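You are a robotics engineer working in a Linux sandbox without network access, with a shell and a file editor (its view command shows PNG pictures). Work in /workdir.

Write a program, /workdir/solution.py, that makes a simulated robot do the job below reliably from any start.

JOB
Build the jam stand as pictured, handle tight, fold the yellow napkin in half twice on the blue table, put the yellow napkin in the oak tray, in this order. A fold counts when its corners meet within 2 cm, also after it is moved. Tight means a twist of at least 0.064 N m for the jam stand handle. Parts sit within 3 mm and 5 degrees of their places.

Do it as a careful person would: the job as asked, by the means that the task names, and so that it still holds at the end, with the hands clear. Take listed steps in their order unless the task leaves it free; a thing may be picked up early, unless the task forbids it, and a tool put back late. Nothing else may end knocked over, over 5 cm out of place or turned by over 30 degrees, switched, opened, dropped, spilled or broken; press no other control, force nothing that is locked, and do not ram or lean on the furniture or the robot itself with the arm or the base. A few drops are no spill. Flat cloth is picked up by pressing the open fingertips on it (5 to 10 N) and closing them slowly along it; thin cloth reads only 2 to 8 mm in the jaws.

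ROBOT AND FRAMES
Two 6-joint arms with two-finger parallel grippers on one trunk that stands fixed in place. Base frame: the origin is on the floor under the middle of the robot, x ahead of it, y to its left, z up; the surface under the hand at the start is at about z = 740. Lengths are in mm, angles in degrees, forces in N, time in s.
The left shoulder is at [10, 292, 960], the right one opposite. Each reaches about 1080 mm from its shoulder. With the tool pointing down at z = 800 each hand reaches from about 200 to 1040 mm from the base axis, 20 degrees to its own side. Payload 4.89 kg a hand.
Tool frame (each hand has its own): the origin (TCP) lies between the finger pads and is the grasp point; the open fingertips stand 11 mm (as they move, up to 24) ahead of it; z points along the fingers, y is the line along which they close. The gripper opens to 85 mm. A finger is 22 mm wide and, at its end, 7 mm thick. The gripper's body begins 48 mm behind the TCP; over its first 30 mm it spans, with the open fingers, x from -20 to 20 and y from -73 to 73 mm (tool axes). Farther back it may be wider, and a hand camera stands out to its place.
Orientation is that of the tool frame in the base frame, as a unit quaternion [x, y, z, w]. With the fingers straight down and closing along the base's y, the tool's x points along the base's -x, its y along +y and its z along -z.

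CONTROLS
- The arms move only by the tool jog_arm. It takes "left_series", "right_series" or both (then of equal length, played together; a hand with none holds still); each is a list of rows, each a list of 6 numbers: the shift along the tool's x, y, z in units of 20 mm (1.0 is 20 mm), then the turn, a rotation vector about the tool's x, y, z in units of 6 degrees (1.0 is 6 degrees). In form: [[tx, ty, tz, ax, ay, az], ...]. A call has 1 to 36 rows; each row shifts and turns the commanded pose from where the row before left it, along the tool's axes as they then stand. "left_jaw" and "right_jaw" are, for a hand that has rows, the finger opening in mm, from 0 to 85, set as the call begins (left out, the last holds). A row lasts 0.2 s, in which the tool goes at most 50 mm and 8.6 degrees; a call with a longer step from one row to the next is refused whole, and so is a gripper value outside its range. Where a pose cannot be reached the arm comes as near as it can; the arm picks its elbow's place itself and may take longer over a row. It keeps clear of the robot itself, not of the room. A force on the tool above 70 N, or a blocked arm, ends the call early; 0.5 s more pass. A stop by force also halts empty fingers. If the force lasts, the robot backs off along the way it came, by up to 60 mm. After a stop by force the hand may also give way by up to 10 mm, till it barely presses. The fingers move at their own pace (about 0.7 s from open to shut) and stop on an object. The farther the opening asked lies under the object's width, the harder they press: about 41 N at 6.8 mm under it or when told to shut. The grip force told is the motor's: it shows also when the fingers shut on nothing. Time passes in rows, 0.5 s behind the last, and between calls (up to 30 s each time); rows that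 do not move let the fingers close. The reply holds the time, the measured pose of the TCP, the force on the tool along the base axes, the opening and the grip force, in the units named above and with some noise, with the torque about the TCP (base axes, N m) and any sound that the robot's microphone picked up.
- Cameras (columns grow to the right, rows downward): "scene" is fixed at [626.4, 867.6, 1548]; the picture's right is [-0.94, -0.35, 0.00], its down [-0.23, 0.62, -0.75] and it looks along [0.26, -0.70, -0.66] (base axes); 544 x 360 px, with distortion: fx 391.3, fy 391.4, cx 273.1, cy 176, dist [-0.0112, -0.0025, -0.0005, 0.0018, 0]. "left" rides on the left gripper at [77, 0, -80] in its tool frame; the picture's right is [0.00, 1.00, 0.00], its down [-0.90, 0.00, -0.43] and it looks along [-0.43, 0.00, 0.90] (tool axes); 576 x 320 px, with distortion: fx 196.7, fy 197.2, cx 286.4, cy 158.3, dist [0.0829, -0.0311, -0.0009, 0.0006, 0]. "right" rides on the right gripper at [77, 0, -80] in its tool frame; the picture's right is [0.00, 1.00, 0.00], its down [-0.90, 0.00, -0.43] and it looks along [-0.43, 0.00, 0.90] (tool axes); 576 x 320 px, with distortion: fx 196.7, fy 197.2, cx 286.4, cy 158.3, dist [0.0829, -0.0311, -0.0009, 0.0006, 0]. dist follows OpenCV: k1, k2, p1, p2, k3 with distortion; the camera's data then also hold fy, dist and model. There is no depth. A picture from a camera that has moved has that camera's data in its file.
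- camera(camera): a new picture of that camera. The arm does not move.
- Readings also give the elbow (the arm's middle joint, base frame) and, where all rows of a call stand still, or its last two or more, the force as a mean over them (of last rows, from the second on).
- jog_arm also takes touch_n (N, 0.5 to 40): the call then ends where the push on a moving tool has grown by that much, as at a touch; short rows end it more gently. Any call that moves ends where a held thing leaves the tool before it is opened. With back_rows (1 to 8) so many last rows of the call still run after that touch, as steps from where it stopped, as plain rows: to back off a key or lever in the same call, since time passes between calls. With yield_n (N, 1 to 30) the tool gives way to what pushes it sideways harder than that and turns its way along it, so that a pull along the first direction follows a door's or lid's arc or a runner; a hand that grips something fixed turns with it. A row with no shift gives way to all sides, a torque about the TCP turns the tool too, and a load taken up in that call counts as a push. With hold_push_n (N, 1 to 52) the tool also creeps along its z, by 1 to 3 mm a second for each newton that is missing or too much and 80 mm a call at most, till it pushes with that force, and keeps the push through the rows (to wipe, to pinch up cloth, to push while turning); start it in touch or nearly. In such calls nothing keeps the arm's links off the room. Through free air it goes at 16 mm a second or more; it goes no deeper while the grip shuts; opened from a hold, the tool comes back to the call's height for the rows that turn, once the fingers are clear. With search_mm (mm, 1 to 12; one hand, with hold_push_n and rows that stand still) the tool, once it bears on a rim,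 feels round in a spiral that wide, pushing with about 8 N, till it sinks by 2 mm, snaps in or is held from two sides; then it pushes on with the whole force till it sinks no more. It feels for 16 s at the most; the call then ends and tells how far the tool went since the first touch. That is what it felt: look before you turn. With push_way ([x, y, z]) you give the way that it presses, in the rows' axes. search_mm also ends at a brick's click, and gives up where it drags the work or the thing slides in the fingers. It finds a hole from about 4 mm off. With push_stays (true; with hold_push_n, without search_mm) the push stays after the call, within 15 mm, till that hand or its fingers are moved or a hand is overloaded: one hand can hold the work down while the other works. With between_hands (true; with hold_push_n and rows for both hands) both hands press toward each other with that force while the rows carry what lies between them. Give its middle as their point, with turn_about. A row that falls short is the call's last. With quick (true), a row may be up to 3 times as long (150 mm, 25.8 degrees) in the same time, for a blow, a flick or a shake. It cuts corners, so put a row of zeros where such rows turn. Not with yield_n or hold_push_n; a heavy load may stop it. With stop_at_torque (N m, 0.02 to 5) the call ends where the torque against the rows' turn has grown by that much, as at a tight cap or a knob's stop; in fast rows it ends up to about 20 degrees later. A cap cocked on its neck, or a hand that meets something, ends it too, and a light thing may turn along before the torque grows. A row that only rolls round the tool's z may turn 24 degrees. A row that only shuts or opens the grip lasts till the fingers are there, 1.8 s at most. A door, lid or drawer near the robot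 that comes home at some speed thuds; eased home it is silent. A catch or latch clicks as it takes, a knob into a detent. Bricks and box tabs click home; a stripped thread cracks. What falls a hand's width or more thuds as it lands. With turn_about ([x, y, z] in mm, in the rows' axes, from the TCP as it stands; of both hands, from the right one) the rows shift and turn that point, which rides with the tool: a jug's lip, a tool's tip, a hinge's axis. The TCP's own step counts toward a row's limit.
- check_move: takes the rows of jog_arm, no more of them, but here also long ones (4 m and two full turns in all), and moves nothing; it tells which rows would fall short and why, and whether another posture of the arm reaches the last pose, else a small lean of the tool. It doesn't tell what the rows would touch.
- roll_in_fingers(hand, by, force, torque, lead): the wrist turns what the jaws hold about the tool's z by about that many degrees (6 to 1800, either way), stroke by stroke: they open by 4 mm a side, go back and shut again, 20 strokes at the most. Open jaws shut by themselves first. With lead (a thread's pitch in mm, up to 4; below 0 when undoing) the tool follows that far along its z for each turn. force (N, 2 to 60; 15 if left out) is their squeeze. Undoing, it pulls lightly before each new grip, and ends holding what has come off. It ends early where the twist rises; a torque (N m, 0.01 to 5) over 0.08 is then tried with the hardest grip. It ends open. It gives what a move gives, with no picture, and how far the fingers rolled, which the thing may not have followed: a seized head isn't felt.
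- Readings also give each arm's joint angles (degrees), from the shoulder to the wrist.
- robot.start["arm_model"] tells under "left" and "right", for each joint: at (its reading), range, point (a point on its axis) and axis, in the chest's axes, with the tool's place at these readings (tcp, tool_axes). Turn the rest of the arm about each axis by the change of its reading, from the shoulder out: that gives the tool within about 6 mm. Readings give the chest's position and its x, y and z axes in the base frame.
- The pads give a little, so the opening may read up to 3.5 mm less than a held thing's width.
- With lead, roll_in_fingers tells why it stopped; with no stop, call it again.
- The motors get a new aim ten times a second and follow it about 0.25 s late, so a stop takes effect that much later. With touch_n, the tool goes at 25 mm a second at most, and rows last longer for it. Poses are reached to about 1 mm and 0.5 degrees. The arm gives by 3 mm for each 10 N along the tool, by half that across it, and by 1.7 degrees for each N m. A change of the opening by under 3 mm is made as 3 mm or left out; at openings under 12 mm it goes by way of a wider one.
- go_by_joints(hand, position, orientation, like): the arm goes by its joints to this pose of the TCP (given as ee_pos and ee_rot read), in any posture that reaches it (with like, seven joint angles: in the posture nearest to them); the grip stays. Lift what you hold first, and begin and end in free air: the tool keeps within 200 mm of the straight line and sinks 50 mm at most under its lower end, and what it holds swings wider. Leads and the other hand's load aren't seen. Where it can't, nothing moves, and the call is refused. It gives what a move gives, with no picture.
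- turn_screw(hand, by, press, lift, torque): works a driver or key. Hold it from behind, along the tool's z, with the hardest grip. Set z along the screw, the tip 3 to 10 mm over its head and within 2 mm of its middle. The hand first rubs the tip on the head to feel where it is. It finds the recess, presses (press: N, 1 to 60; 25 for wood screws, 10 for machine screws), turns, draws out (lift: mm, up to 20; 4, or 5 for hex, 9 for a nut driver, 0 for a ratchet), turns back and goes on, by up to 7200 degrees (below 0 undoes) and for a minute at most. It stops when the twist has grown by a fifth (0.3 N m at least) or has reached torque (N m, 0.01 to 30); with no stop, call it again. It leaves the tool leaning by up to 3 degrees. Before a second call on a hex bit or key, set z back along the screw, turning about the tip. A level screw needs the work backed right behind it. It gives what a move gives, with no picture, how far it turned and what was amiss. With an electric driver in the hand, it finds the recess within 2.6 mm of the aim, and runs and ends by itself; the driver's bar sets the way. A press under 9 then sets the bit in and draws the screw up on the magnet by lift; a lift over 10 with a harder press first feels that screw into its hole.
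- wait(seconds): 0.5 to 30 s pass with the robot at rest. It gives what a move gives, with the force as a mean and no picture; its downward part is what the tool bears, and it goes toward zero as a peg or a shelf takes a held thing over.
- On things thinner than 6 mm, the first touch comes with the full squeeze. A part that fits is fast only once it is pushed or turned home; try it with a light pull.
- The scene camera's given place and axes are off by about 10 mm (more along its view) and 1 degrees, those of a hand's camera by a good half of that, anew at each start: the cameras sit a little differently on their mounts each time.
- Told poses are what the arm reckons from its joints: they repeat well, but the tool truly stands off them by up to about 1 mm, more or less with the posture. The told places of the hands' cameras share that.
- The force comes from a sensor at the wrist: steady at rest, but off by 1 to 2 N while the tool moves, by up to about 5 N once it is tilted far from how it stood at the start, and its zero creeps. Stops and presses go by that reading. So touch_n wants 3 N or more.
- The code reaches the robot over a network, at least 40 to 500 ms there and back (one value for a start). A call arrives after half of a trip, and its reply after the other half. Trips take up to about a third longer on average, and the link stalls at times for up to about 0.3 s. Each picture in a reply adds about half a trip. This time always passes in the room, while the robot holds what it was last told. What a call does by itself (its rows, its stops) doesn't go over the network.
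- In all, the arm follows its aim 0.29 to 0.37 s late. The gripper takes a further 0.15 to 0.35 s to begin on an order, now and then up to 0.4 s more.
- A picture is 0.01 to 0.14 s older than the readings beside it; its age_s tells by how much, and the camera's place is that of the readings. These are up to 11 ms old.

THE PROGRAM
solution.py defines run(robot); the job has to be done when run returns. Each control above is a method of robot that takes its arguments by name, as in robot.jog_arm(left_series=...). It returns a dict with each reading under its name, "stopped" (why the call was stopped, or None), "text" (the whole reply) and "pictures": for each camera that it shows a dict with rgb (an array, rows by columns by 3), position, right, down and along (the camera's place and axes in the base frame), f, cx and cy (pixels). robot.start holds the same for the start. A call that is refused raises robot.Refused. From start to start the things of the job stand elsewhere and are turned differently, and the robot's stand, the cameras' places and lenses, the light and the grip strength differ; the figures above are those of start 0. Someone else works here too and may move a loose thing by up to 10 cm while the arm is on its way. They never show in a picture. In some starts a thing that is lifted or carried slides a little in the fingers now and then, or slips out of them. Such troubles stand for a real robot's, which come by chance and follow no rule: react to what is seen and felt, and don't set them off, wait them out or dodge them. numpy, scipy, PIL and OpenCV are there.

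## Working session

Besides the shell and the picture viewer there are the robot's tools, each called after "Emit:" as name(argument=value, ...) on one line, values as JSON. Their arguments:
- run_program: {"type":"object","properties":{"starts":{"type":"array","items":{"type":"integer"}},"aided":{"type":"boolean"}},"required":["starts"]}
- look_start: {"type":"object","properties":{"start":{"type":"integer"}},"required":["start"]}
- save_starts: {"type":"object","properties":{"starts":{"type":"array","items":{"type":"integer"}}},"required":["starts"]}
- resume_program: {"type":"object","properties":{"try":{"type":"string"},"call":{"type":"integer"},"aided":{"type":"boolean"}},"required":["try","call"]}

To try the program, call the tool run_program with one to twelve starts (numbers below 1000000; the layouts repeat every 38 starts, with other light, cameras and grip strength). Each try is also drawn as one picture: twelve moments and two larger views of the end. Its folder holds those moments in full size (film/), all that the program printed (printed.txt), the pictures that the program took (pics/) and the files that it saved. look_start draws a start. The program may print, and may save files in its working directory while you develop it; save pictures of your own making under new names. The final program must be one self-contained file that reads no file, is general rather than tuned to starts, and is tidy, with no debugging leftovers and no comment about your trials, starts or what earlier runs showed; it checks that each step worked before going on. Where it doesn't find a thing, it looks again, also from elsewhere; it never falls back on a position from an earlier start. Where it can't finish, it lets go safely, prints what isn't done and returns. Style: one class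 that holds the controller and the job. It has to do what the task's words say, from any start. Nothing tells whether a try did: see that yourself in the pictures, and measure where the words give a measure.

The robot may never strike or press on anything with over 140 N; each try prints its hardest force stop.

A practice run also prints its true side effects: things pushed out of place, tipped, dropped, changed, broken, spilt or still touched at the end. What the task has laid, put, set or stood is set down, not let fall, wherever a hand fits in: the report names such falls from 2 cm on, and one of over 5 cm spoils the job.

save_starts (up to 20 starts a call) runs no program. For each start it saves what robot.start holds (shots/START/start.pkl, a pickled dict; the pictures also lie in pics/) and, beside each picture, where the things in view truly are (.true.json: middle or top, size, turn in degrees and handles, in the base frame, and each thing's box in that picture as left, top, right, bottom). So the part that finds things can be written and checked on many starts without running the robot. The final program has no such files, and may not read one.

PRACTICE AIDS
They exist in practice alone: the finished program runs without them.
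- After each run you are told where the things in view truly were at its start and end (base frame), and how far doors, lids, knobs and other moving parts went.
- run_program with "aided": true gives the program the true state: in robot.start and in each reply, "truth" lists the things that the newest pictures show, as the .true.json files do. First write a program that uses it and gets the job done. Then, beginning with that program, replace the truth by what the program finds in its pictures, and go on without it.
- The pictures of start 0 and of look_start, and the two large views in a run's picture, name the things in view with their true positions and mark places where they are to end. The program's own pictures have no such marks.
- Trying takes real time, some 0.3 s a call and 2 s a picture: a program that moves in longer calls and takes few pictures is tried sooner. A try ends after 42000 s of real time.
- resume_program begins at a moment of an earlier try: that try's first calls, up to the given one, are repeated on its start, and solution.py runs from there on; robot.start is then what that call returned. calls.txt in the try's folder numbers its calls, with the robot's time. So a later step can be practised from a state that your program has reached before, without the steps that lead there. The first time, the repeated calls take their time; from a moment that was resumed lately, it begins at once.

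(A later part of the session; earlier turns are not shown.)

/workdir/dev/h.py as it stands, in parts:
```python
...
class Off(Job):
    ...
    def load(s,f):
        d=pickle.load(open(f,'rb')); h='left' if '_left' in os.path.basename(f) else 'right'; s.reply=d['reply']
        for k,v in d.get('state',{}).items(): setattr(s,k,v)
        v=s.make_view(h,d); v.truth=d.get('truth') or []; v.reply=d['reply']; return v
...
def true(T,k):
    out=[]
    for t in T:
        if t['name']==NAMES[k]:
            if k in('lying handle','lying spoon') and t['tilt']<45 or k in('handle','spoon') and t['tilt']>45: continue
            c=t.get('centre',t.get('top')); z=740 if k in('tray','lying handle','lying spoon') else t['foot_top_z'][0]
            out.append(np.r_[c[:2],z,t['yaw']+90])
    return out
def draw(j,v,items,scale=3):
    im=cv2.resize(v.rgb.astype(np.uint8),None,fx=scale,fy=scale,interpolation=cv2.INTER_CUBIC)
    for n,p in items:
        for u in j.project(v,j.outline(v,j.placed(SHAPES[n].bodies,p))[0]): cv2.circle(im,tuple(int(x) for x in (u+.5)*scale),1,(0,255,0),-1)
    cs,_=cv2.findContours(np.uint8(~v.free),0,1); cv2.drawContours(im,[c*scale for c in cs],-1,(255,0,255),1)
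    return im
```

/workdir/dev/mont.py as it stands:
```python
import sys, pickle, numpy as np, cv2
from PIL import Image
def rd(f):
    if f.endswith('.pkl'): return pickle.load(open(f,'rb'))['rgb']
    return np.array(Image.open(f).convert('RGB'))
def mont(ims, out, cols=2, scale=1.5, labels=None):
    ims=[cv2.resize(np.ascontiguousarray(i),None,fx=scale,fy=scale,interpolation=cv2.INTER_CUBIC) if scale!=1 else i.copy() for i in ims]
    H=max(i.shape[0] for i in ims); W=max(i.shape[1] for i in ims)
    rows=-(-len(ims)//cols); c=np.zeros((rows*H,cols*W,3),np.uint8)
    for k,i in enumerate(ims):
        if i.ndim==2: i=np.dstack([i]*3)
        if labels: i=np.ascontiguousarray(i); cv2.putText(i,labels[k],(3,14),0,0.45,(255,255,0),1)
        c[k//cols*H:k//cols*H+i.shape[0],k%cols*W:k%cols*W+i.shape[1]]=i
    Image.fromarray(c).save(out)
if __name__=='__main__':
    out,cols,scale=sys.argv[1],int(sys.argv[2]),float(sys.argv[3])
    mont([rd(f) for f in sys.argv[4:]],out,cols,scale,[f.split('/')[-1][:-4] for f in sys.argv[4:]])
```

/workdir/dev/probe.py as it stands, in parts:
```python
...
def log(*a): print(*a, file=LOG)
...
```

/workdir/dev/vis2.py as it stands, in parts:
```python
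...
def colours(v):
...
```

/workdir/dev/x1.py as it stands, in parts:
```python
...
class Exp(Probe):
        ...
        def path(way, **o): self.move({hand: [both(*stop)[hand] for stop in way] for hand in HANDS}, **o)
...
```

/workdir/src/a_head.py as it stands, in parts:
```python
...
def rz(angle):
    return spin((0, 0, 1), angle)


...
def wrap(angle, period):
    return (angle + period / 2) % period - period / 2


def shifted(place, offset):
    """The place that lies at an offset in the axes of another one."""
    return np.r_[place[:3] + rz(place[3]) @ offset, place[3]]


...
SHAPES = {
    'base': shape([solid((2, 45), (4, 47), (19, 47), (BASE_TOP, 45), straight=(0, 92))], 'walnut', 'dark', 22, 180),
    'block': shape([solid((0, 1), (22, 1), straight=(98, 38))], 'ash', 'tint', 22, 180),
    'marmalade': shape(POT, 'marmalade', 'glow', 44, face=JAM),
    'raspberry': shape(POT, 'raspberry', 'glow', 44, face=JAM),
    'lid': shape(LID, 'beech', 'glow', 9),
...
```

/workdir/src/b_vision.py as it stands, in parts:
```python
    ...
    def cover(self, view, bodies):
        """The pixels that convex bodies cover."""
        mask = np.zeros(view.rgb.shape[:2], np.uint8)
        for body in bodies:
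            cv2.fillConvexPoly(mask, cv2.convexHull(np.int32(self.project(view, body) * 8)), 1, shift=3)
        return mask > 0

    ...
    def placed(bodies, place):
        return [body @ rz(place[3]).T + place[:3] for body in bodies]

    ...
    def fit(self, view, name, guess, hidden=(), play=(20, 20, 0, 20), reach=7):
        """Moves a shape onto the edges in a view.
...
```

View /workdir/view/a.png

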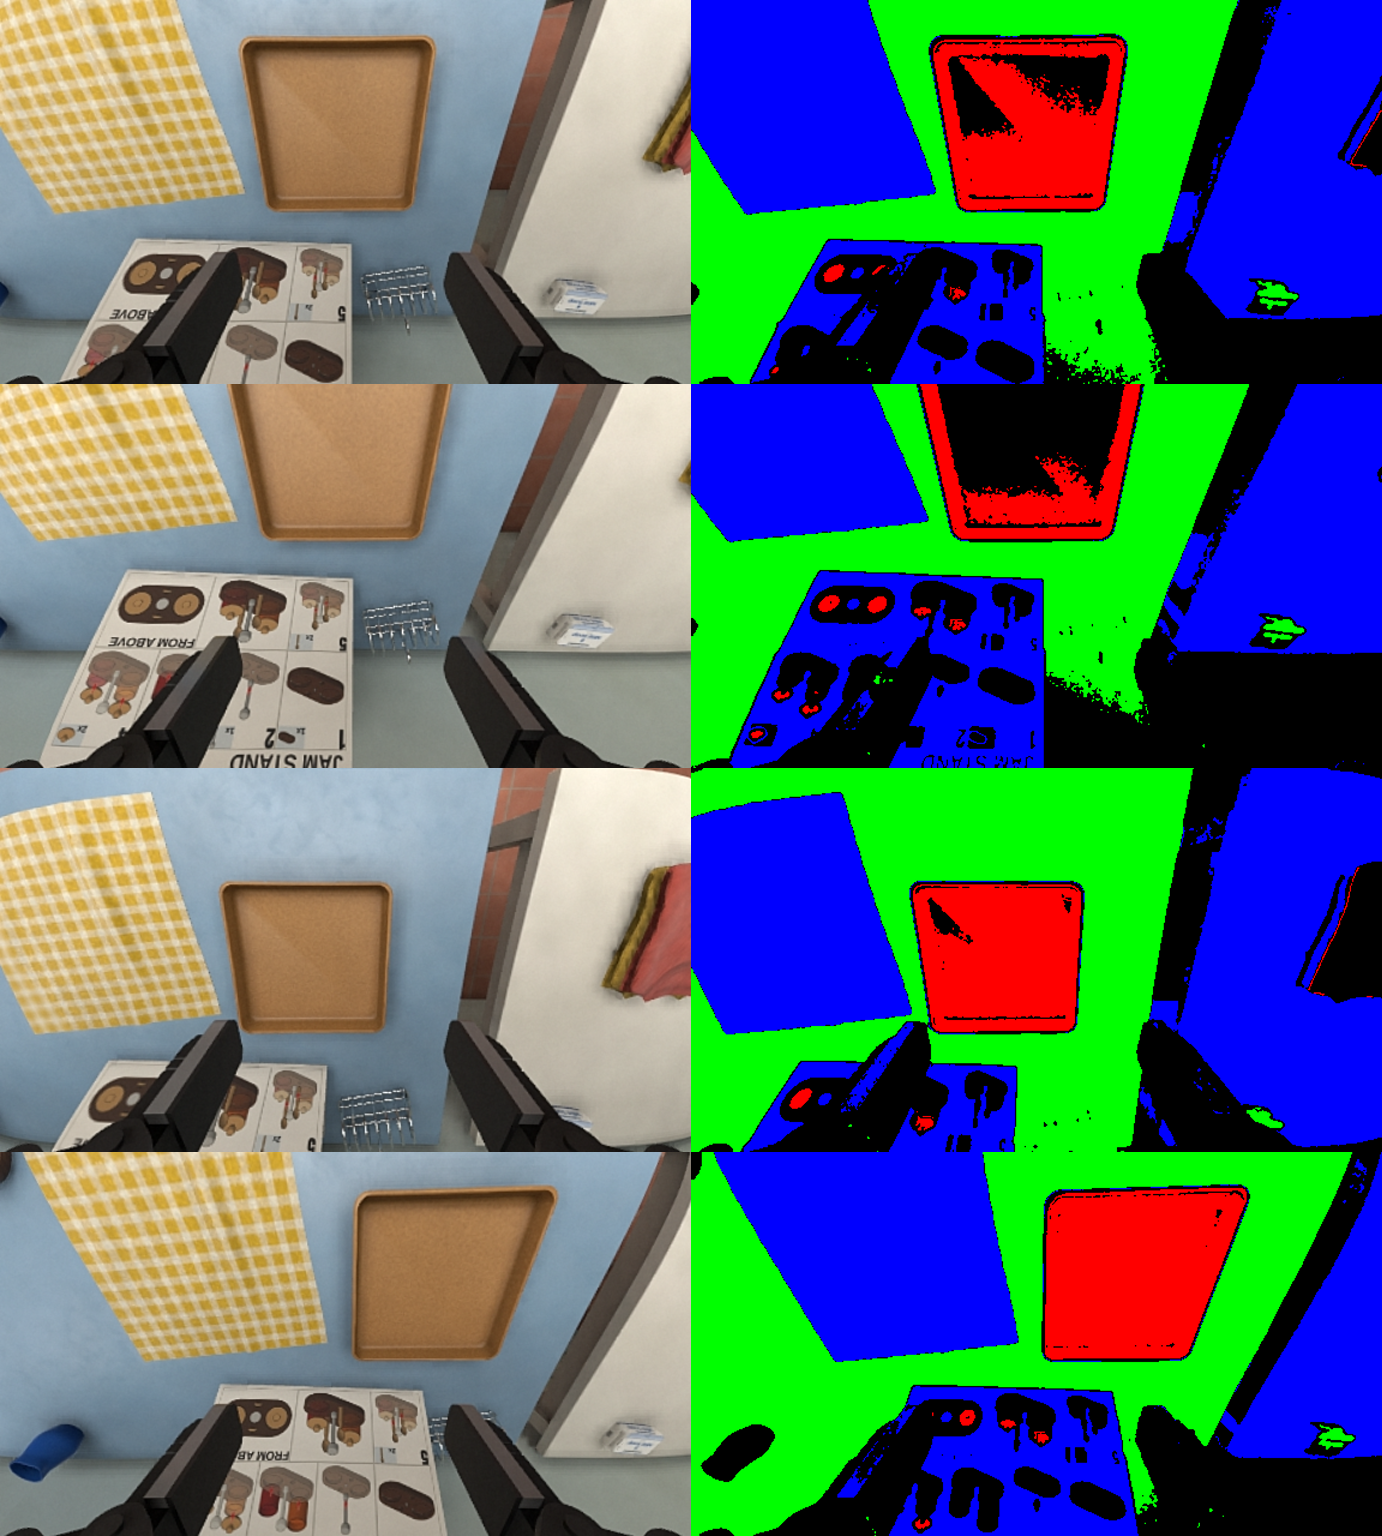

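```bash
cd /workdir/dev; cat > v8.py <<'EOF'
from h import *
for d in sorted(glob.glob('/workdir/runs/019_*')):
    last={}; prev=''
    for f in sorted(glob.glob(d+'/p*.pkl')):
        T=pickle.load(open(f,'rb'))['truth']; now={}
        for t in T:
            if 'centre' in t or 'top' in t: now.setdefault(t['name'],[]).append(np.array(t.get('centre',t.get('top'))))
        for n,ps in now.items():
            if n in last and len(last[n])==len(ps) and 'bring' not in f and 'napkin' not in n.split()[-1] and 'inspect' not in f and 'spoon' != n.split()[-1]:
                for p in ps:
                    dd=min(np.linalg.norm(p-q) for q in last[n])
                    if dd>12 and p[2]<775 and all(q[2]<775 for q in last[n]): print(d[-2:],prev,'->',os.path.basename(f)[:-4],n,last[n],p)
            if n not in last or len(ps)>=len(last[n]): last[n]=ps
        prev=os.path.basename(f)[:-4]
f=glob.glob('/workdir/runs/019_start45/p339*')[0]; j=Off(); v=j.load(f); t=true(v.truth,'tray')[0]
print(j.fit(v,'tray',t,play=(20,20,30,20)))
EOF
python v8.py; sed -n '/^194 /,/^212 /p' ../runs/019_start40/log.txt | cut -c1-170
```

```text
38 p165_right_confirm-take_standing-fit_round -> p174_right_survey-fit_round marmalade pot [array([ 829., -198.,  770.])] [ 896. -105.  768.]
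39 p021_right_confirm-take_lying-fetch -> p032_right_survey-fetch-stand_handle jam stand handle [array([1040., -272.,  751.])] [ 985. -324.  751.]
39 p064_right_confirm-bring-fit_round -> p109_right_survey-fit_round raspberry jam pot [array([ 800., -281.,  770.])] [ 824. -345.  770.]
40 p017_right_confirm-take_lying-fetch -> p030_right_survey-fetch-stand_handle jam stand handle [array([1080., -227.,  751.])] [ 999. -229.  751.]
40 p196_right_confirm-take_standing-fit_round -> p204_right_survey-fit_round jam pot lid [array([ 887., -236.,  754.]), array([ 891., -385.,  754.])] [ 960. -243.  754.]
45 p017_right_confirm-take_lying-stand_handle -> p028_right_survey-stand_handle jam stand handle [array([1006., -234.,  751.])] [1005. -209.  751.]
47 p074_right_survey-fit_round -> p076_right_confirm-take_standing-fit_round raspberry jam pot [array([ 785., -315.,  770.])] [ 817. -358.  770.]
52 p017_right_confirm-take_lying-fetch -> p030_right_survey-fetch-stand_handle jam stand handle [array([1070., -228.,  751.])] [1018. -179.  752.]
(array([877.35, 392.72, 755.06,   0.26]), np.float64(1.0), np.float64(1.0))
194 LOOK right survey<fit_round
   AT base [ 677.6 -270.9  740.     4.6] off [-0.4  2.1] yaw -0.4 z [740.0, 771.0] tilt 0
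   AT block [ 783.5 -424.5  740.    -0.2] off [ 0.5 -0.5] yaw -0.2 z [740.0, 762.0] tilt 0
   AT lid [ 886.5 -235.4  740.     0. ] off [-0.5  0.6] yaw -13.0 z [740.0, 769.0] tilt 0
   AT lid [ 891.2 -384.9  740.    -0. ] off [0.2 0.1] yaw 6.0 z [740.0, 769.0] tilt 0
195 R 448.7 travel<take_standing<fit_round [886.2, -235.0, 838.6] F [0.41, -0.12, -0.07] w 35.7 0.1  
196 LOOK right confirm<take_standing<fit_round
   FIT lid [ 886.5 -234.9  740.     0. ] moved [ 0.   0.5 -0.   0. ] sight 0.99 match 1.00 off [-0.5  1.1] yaw -13.0 z [740.0, 769.0] tilt 0
197 R 452.4 take_standing<fit_round [887.1, -235.0, 779.3] F [-0.3, -0.3, 0.5] w 35.7 0.1  
198 R 454.3 grip<take_standing<fit_round [887.1, -235.0, 779.3] F [-0.14, -0.23, 0.43] w 6.6 0.1  
HITCH Hitch('the lid is not in the jaws')
199 R 455.7 recover [886.9, -234.9, 804.4] F [0.2, -0.4, -0.7] w 6.6 0.0  
200 R 457.5 recover [886.8, -234.9, 804.5] F [0.24, -0.29, -0.3] w 18.9 0.1  
201 L 458.9 recover [579.3, 330.5, 1040.0] F [0.1, 0.3, 0.2] w 0.0 29.4  
202 R 461.0 recover [880.2, -235.8, 999.8] F [0.2, -0.3, 0.1] w 18.9 0.0  
203 R 464.4 travel<survey<fit_round [845.5, -339.7, 1009.9] F [-0.15, -0.42, -0.07] w 85.0 0.0  
204 LOOK right survey<fit_round
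205 R 468.5 travel<survey<fit_round [907.4, -429.9, 1018.0] F [0.2, -0.59, 0.24] w 85.0 0.0  
206 LOOK right survey<fit_round
207 R 471.6 travel<survey<fit_round [784.5, -479.9, 1011.3] F [-0.56, -0.4, -0.52] w 85.0 0.0  
208 LOOK right survey<fit_round
   AT base [ 677.3 -271.3  740.     4.4] off [-0.7  1.7] yaw -0.6 z [740.0, 771.0] tilt 0
   AT block [ 783.3 -423.5  740.    -0.4] off [0.3 0.5] yaw -0.4 z [740.0, 762.0] tilt 0
   AT lid [ 959.8 -243.   740.    -0. ] off [-0.2 -0. ] yaw -15.0 z [740.0, 769.0] tilt 0
   AT lid [ 891.5 -384.7  740.     0. ] off [0.5 0.3] yaw 6.0 z [740.0, 769.0] tilt 0
209 R 476.0 travel<take_standing<fit_round [891.1, -384.2, 838.0] F [0.8, -0.25, -0.21] w 35.3 0.0  
210 LOOK right confirm<take_standing<fit_round
   FIT lid [ 891.6 -384.6  740.     0. ] moved [ 0.   0.2 -0.  -0. ] sight 0.94 match 1.00 off [0.6 0.4] yaw 6.0 z [740.0, 769.0] tilt 0
211 R 479.7 take_standing<fit_round [892.1, -384.6, 779.9] F [0.2, -1.0, 0.7] w 35.3 0.1  
212 R 481.7 grip<take_standing<fit_round [892.1, -384.6, 779.9] F [0.26, -0.8, 0.32] w 17.5 36.3  
```

```bash
cd /workdir/dev; cat > v9.py <<'EOF'
from h import *
import collections
rng=np.random.default_rng(0)
def fill(j,v,name,place,key):
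    im=v.contrasts[key] if key in v.contrasts else v.colours[key]
    inside=j.cover(v,j.placed(SHAPES[name].face,place))
    ring=(cv2.dilate(np.uint8(inside),np.ones((7,7),np.uint8))>0)&~inside&v.free; inside&=v.free
    if inside.sum()<5 or ring.sum()<5: return -9
    return im[inside].mean()-im[ring].mean()
res=collections.defaultdict(list)
fs=[f for f in sorted(glob.glob('/workdir/runs/019_*/p*stand_handle*')+glob.glob('/workdir/runs/019_*/p*fetch*')) if 'bring' not in f]
for f in sorted(set(fs)):
    j=Off(); v=j.load(f); T=true(v.truth,'lying handle')
    if not T: continue
    t=T[0]; t[3]=wrap(t[3]+90,180)-90; t[3]=t[3]-180 if t[3]>0 else t[3]; t[3]-=5
    if j.fit(v,'lying handle',t)[1]<0.6: continue
    kind='close' if 'confirm' in f else 'far'
    tint=v.contrasts['tint']; bg=cv2.medianBlur(np.uint8(tint*120+128),61)/120-128/120
    v.contrasts['odd']=np.float32(np.tanh((tint-bg)/0.22))
    for rep in range(3):
      g=shifted(t,(rng.uniform(-10,10),rng.uniform(-2,2),0))+(0,0,0,rng.uniform(-3,3))
      for con in('tint','odd'):
        SHAPES['lying handle'].contrast=con
        fits=[j.fit(v,'lying handle',shifted(g,(s,0,0))+(0,0,0,turn)) for turn in(0,180) for s in(-9,0,9)]
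        for key,fn in dict(match=lambda r:r[2],tint=lambda r:fill(j,v,'lying handle',r[0],'tint'),odd=lambda r:fill(j,v,'lying handle',r[0],'odd'),steel=lambda r:fill(j,v,'lying handle',r[0],'steel')).items():
            p,s,m=max(fits,key=fn); e=(p-t)[:3]@rz(t[3])
            res[kind,con,key].append([abs(wrap(p[3]-t[3],360))>90,e[0],e[1],m])
for k,r in res.items():
    r=np.array(r); print(k,len(r),'flips',r[:,0].sum(),'along %.1f sd %.1f max %.1f'%(r[:,1].mean(),r[:,1].std(),abs(r[:,1]).max()),'across sd %.1f'%r[:,2].std(),'match',np.percentile(r[:,3],[0,10,50]))
EOF
python v9.py
```

```text
Traceback (most recent call last):
  File "/workdir/dev/v9.py", line 16, in <module>
    if j.fit(v,'lying handle',t)[1]<0.6: continue
       ~~~~~^^^^^^^^^^^^^^^^^^^^
  File "job", line 242, in fit
KeyError: 'odd'
```

```bash
cd /workdir/dev; sed -i "s/^    if j.fit(v,'lying handle',t)\[1\]<0.6: continue/    SHAPES['lying handle'].contrast='tint'\n    if j.fit(v,'lying handle',t)[1]<0.6: continue/" v9.py; python v9.py
```

```text
('far', 'tint', 'match') 60 flips 15.0 along -3.2 sd 3.3 max 10.5 across sd 1.1 match [0.64 0.74 0.79]
('far', 'tint', 'tint') 60 flips 19.0 along -3.7 sd 3.6 max 14.2 across sd 1.0 match [0.53 0.69 0.78]
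('far', 'tint', 'odd') 60 flips 6.0 along -3.0 sd 3.0 max 10.4 across sd 1.1 match [0.63 0.71 0.77]
('far', 'tint', 'steel') 60 flips 24.0 along -3.3 sd 3.6 max 10.5 across sd 1.3 match [0.62 0.66 0.77]
('far', 'odd', 'match') 60 flips 0.0 along -2.5 sd 2.7 max 7.9 across sd 1.1 match [0.61 0.75 0.8 ]
('far', 'odd', 'tint') 60 flips 18.0 along -3.6 sd 3.4 max 14.0 across sd 1.1 match [0.53 0.71 0.77]
('far', 'odd', 'odd') 60 flips 1.0 along -3.0 sd 2.6 max 10.6 across sd 1.1 match [0.6  0.75 0.8 ]
('far', 'odd', 'steel') 60 flips 19.0 along -3.7 sd 3.5 max 10.9 across sd 1.3 match [0.55 0.68 0.76]
('close', 'tint', 'match') 51 flips 0.0 along -0.4 sd 1.3 max 7.0 across sd 1.0 match [0.56 0.65 0.71]
('close', 'tint', 'tint') 51 flips 3.0 along -0.6 sd 1.9 max 7.0 across sd 1.1 match [0.55 0.57 0.7 ]
('close', 'tint', 'odd') 51 flips 0.0 along -0.2 sd 1.8 max 7.0 across sd 1.1 match [0.53 0.59 0.7 ]
('close', 'tint', 'steel') 51 flips 0.0 along -0.4 sd 1.5 max 7.0 across sd 1.1 match [0.55 0.64 0.71]
('close', 'odd', 'match') 51 flips 0.0 along -0.6 sd 0.8 max 1.8 across sd 1.3 match [0.32 0.65 0.75]
('close', 'odd', 'tint') 51 flips 3.0 along -0.8 sd 2.0 max 6.6 across sd 1.3 match [0.32 0.62 0.75]
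('close', 'odd', 'odd') 51 flips 0.0 along -0.3 sd 1.5 max 6.0 across sd 1.3 match [0.32 0.63 0.75]
('close', 'odd', 'steel') 51 flips 0.0 along -0.4 sd 1.4 max 6.0 across sd 1.3 match [0.32 0.64 0.75]
```

```bash
cd /workdir/dev; cat > v10.py <<'EOF'
from h import *
from mont import mont
import collections
rng=np.random.default_rng(0)
res=collections.defaultdict(list); ims=[]
fs=[f for f in sorted(glob.glob('/workdir/runs/019_*/p*stand_handle*')+glob.glob('/workdir/runs/019_*/p*fetch*')) if 'bring' not in f]
for f in sorted(set(fs)):
    j=Off(); v=j.load(f); T=true(v.truth,'lying handle')
    if not T: continue
    t=T[0]; t[3]=wrap(t[3]+90,180)-90; t[3]=t[3]-180 if t[3]>0 else t[3]; t[3]-=5
    SHAPES['lying handle'].contrast='tint'
    if j.fit(v,'lying handle',t)[1]<0.6: continue
    kind='close' if 'confirm' in f else 'far'
    tint=v.contrasts['tint']; bg=cv2.medianBlur(np.uint8(tint*120+128),61)/120-128/120
    light=np.log(v.rgb.mean(2)+8); lb=cv2.medianBlur(np.uint8(light*45),61)/45
    C=dict(odd=np.tanh((tint-bg)/0.22),abs=np.tanh(abs(tint-bg)/0.22),sq=np.tanh(tint/0.25),both=np.tanh(np.hypot((tint-bg)/0.22,(light-lb)/0.7)),odd3=np.tanh((tint-bg)/0.35))
    v.contrasts.update({k:np.float32(x) for k,x in C.items()})
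    for rep in range(2):
      g=shifted(t,(rng.uniform(-10,10),rng.uniform(-2,2),0))+(0,0,0,rng.uniform(-3,3))
      for con in C:
        SHAPES['lying handle'].contrast=con
        fits=[j.fit(v,'lying handle',shifted(g,(s,0,0))+(0,0,0,turn)) for turn in(0,180) for s in(-8,0,8)]
        p,s,m=max(fits,key=lambda r:r[2]); e=(p-t)[:3]@rz(t[3])
        other=max(r[2] for r in fits if abs(wrap(r[0][3]-t[3],360))>90)
        res[kind,con].append([abs(wrap(p[3]-t[3],360))>90,e[0],e[1],m,m-other])
        if con=='odd' and m<.6 and rep==0: print(f,m); ims+=[draw(j,v,[('lying handle',p)],1),np.uint8(C['odd']*127+128),np.uint8(C['both']*255)]
for k,r in res.items():
    r=np.array(r); print(k,len(r),'flips',r[:,0].sum(),'along %.1f sd %.1f max %.1f'%(r[:,1].mean(),r[:,1].std(),abs(r[:,1]).max()),'across sd %.1f'%r[:,2].std(),'match',np.percentile(r[:,3],[0,10,50]),'margin',np.percentile(r[:,4],[0,10,50]))
mont(ims,'/workdir/view/a.png',3,1)
EOF
python v10.py
```

```text
/workdir/runs/019_start45/p032_right_confirm-take_lying-stand_handle.pkl 0.2645161290322581
('far', 'odd') 40 flips 0.0 along -2.5 sd 2.3 max 7.6 across sd 1.1 match [0.64 0.75 0.81] margin [0.01 0.07 0.14]
('far', 'abs') 40 flips 0.0 along -2.3 sd 2.6 max 8.9 across sd 1.1 match [0.67 0.77 0.82] margin [0.04 0.06 0.17]
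('far', 'sq') 40 flips 1.0 along -2.7 sd 2.8 max 14.4 across sd 1.1 match [0.65 0.75 0.82] margin [0.   0.05 0.15]
('far', 'both') 40 flips 1.0 along -1.8 sd 2.2 max 9.5 across sd 1.1 match [0.72 0.75 0.84] margin [0.   0.05 0.19]
('far', 'odd3') 40 flips 2.0 along -2.8 sd 2.5 max 9.0 across sd 1.1 match [0.65 0.75 0.8 ] margin [0.   0.05 0.15]
('close', 'odd') 34 flips 0.0 along -0.6 sd 0.8 max 1.8 across sd 1.1 match [0.26 0.66 0.75] margin [0.05 0.11 0.21]
('close', 'abs') 34 flips 1.0 along -0.5 sd 0.8 max 1.8 across sd 1.0 match [0.25 0.68 0.77] margin [0.   0.15 0.22]
('close', 'sq') 34 flips 0.0 along -0.6 sd 0.8 max 1.7 across sd 1.0 match [0.28 0.65 0.76] margin [0.07 0.13 0.22]
('close', 'both') 34 flips 0.0 along 0.1 sd 1.9 max 7.1 across sd 1.1 match [0.58 0.7  0.79] margin [0.07 0.14 0.22]
('close', 'odd3') 34 flips 1.0 along -0.6 sd 0.8 max 1.8 across sd 1.0 match [0.23 0.66 0.75] margin [0.   0.12 0.22]
```

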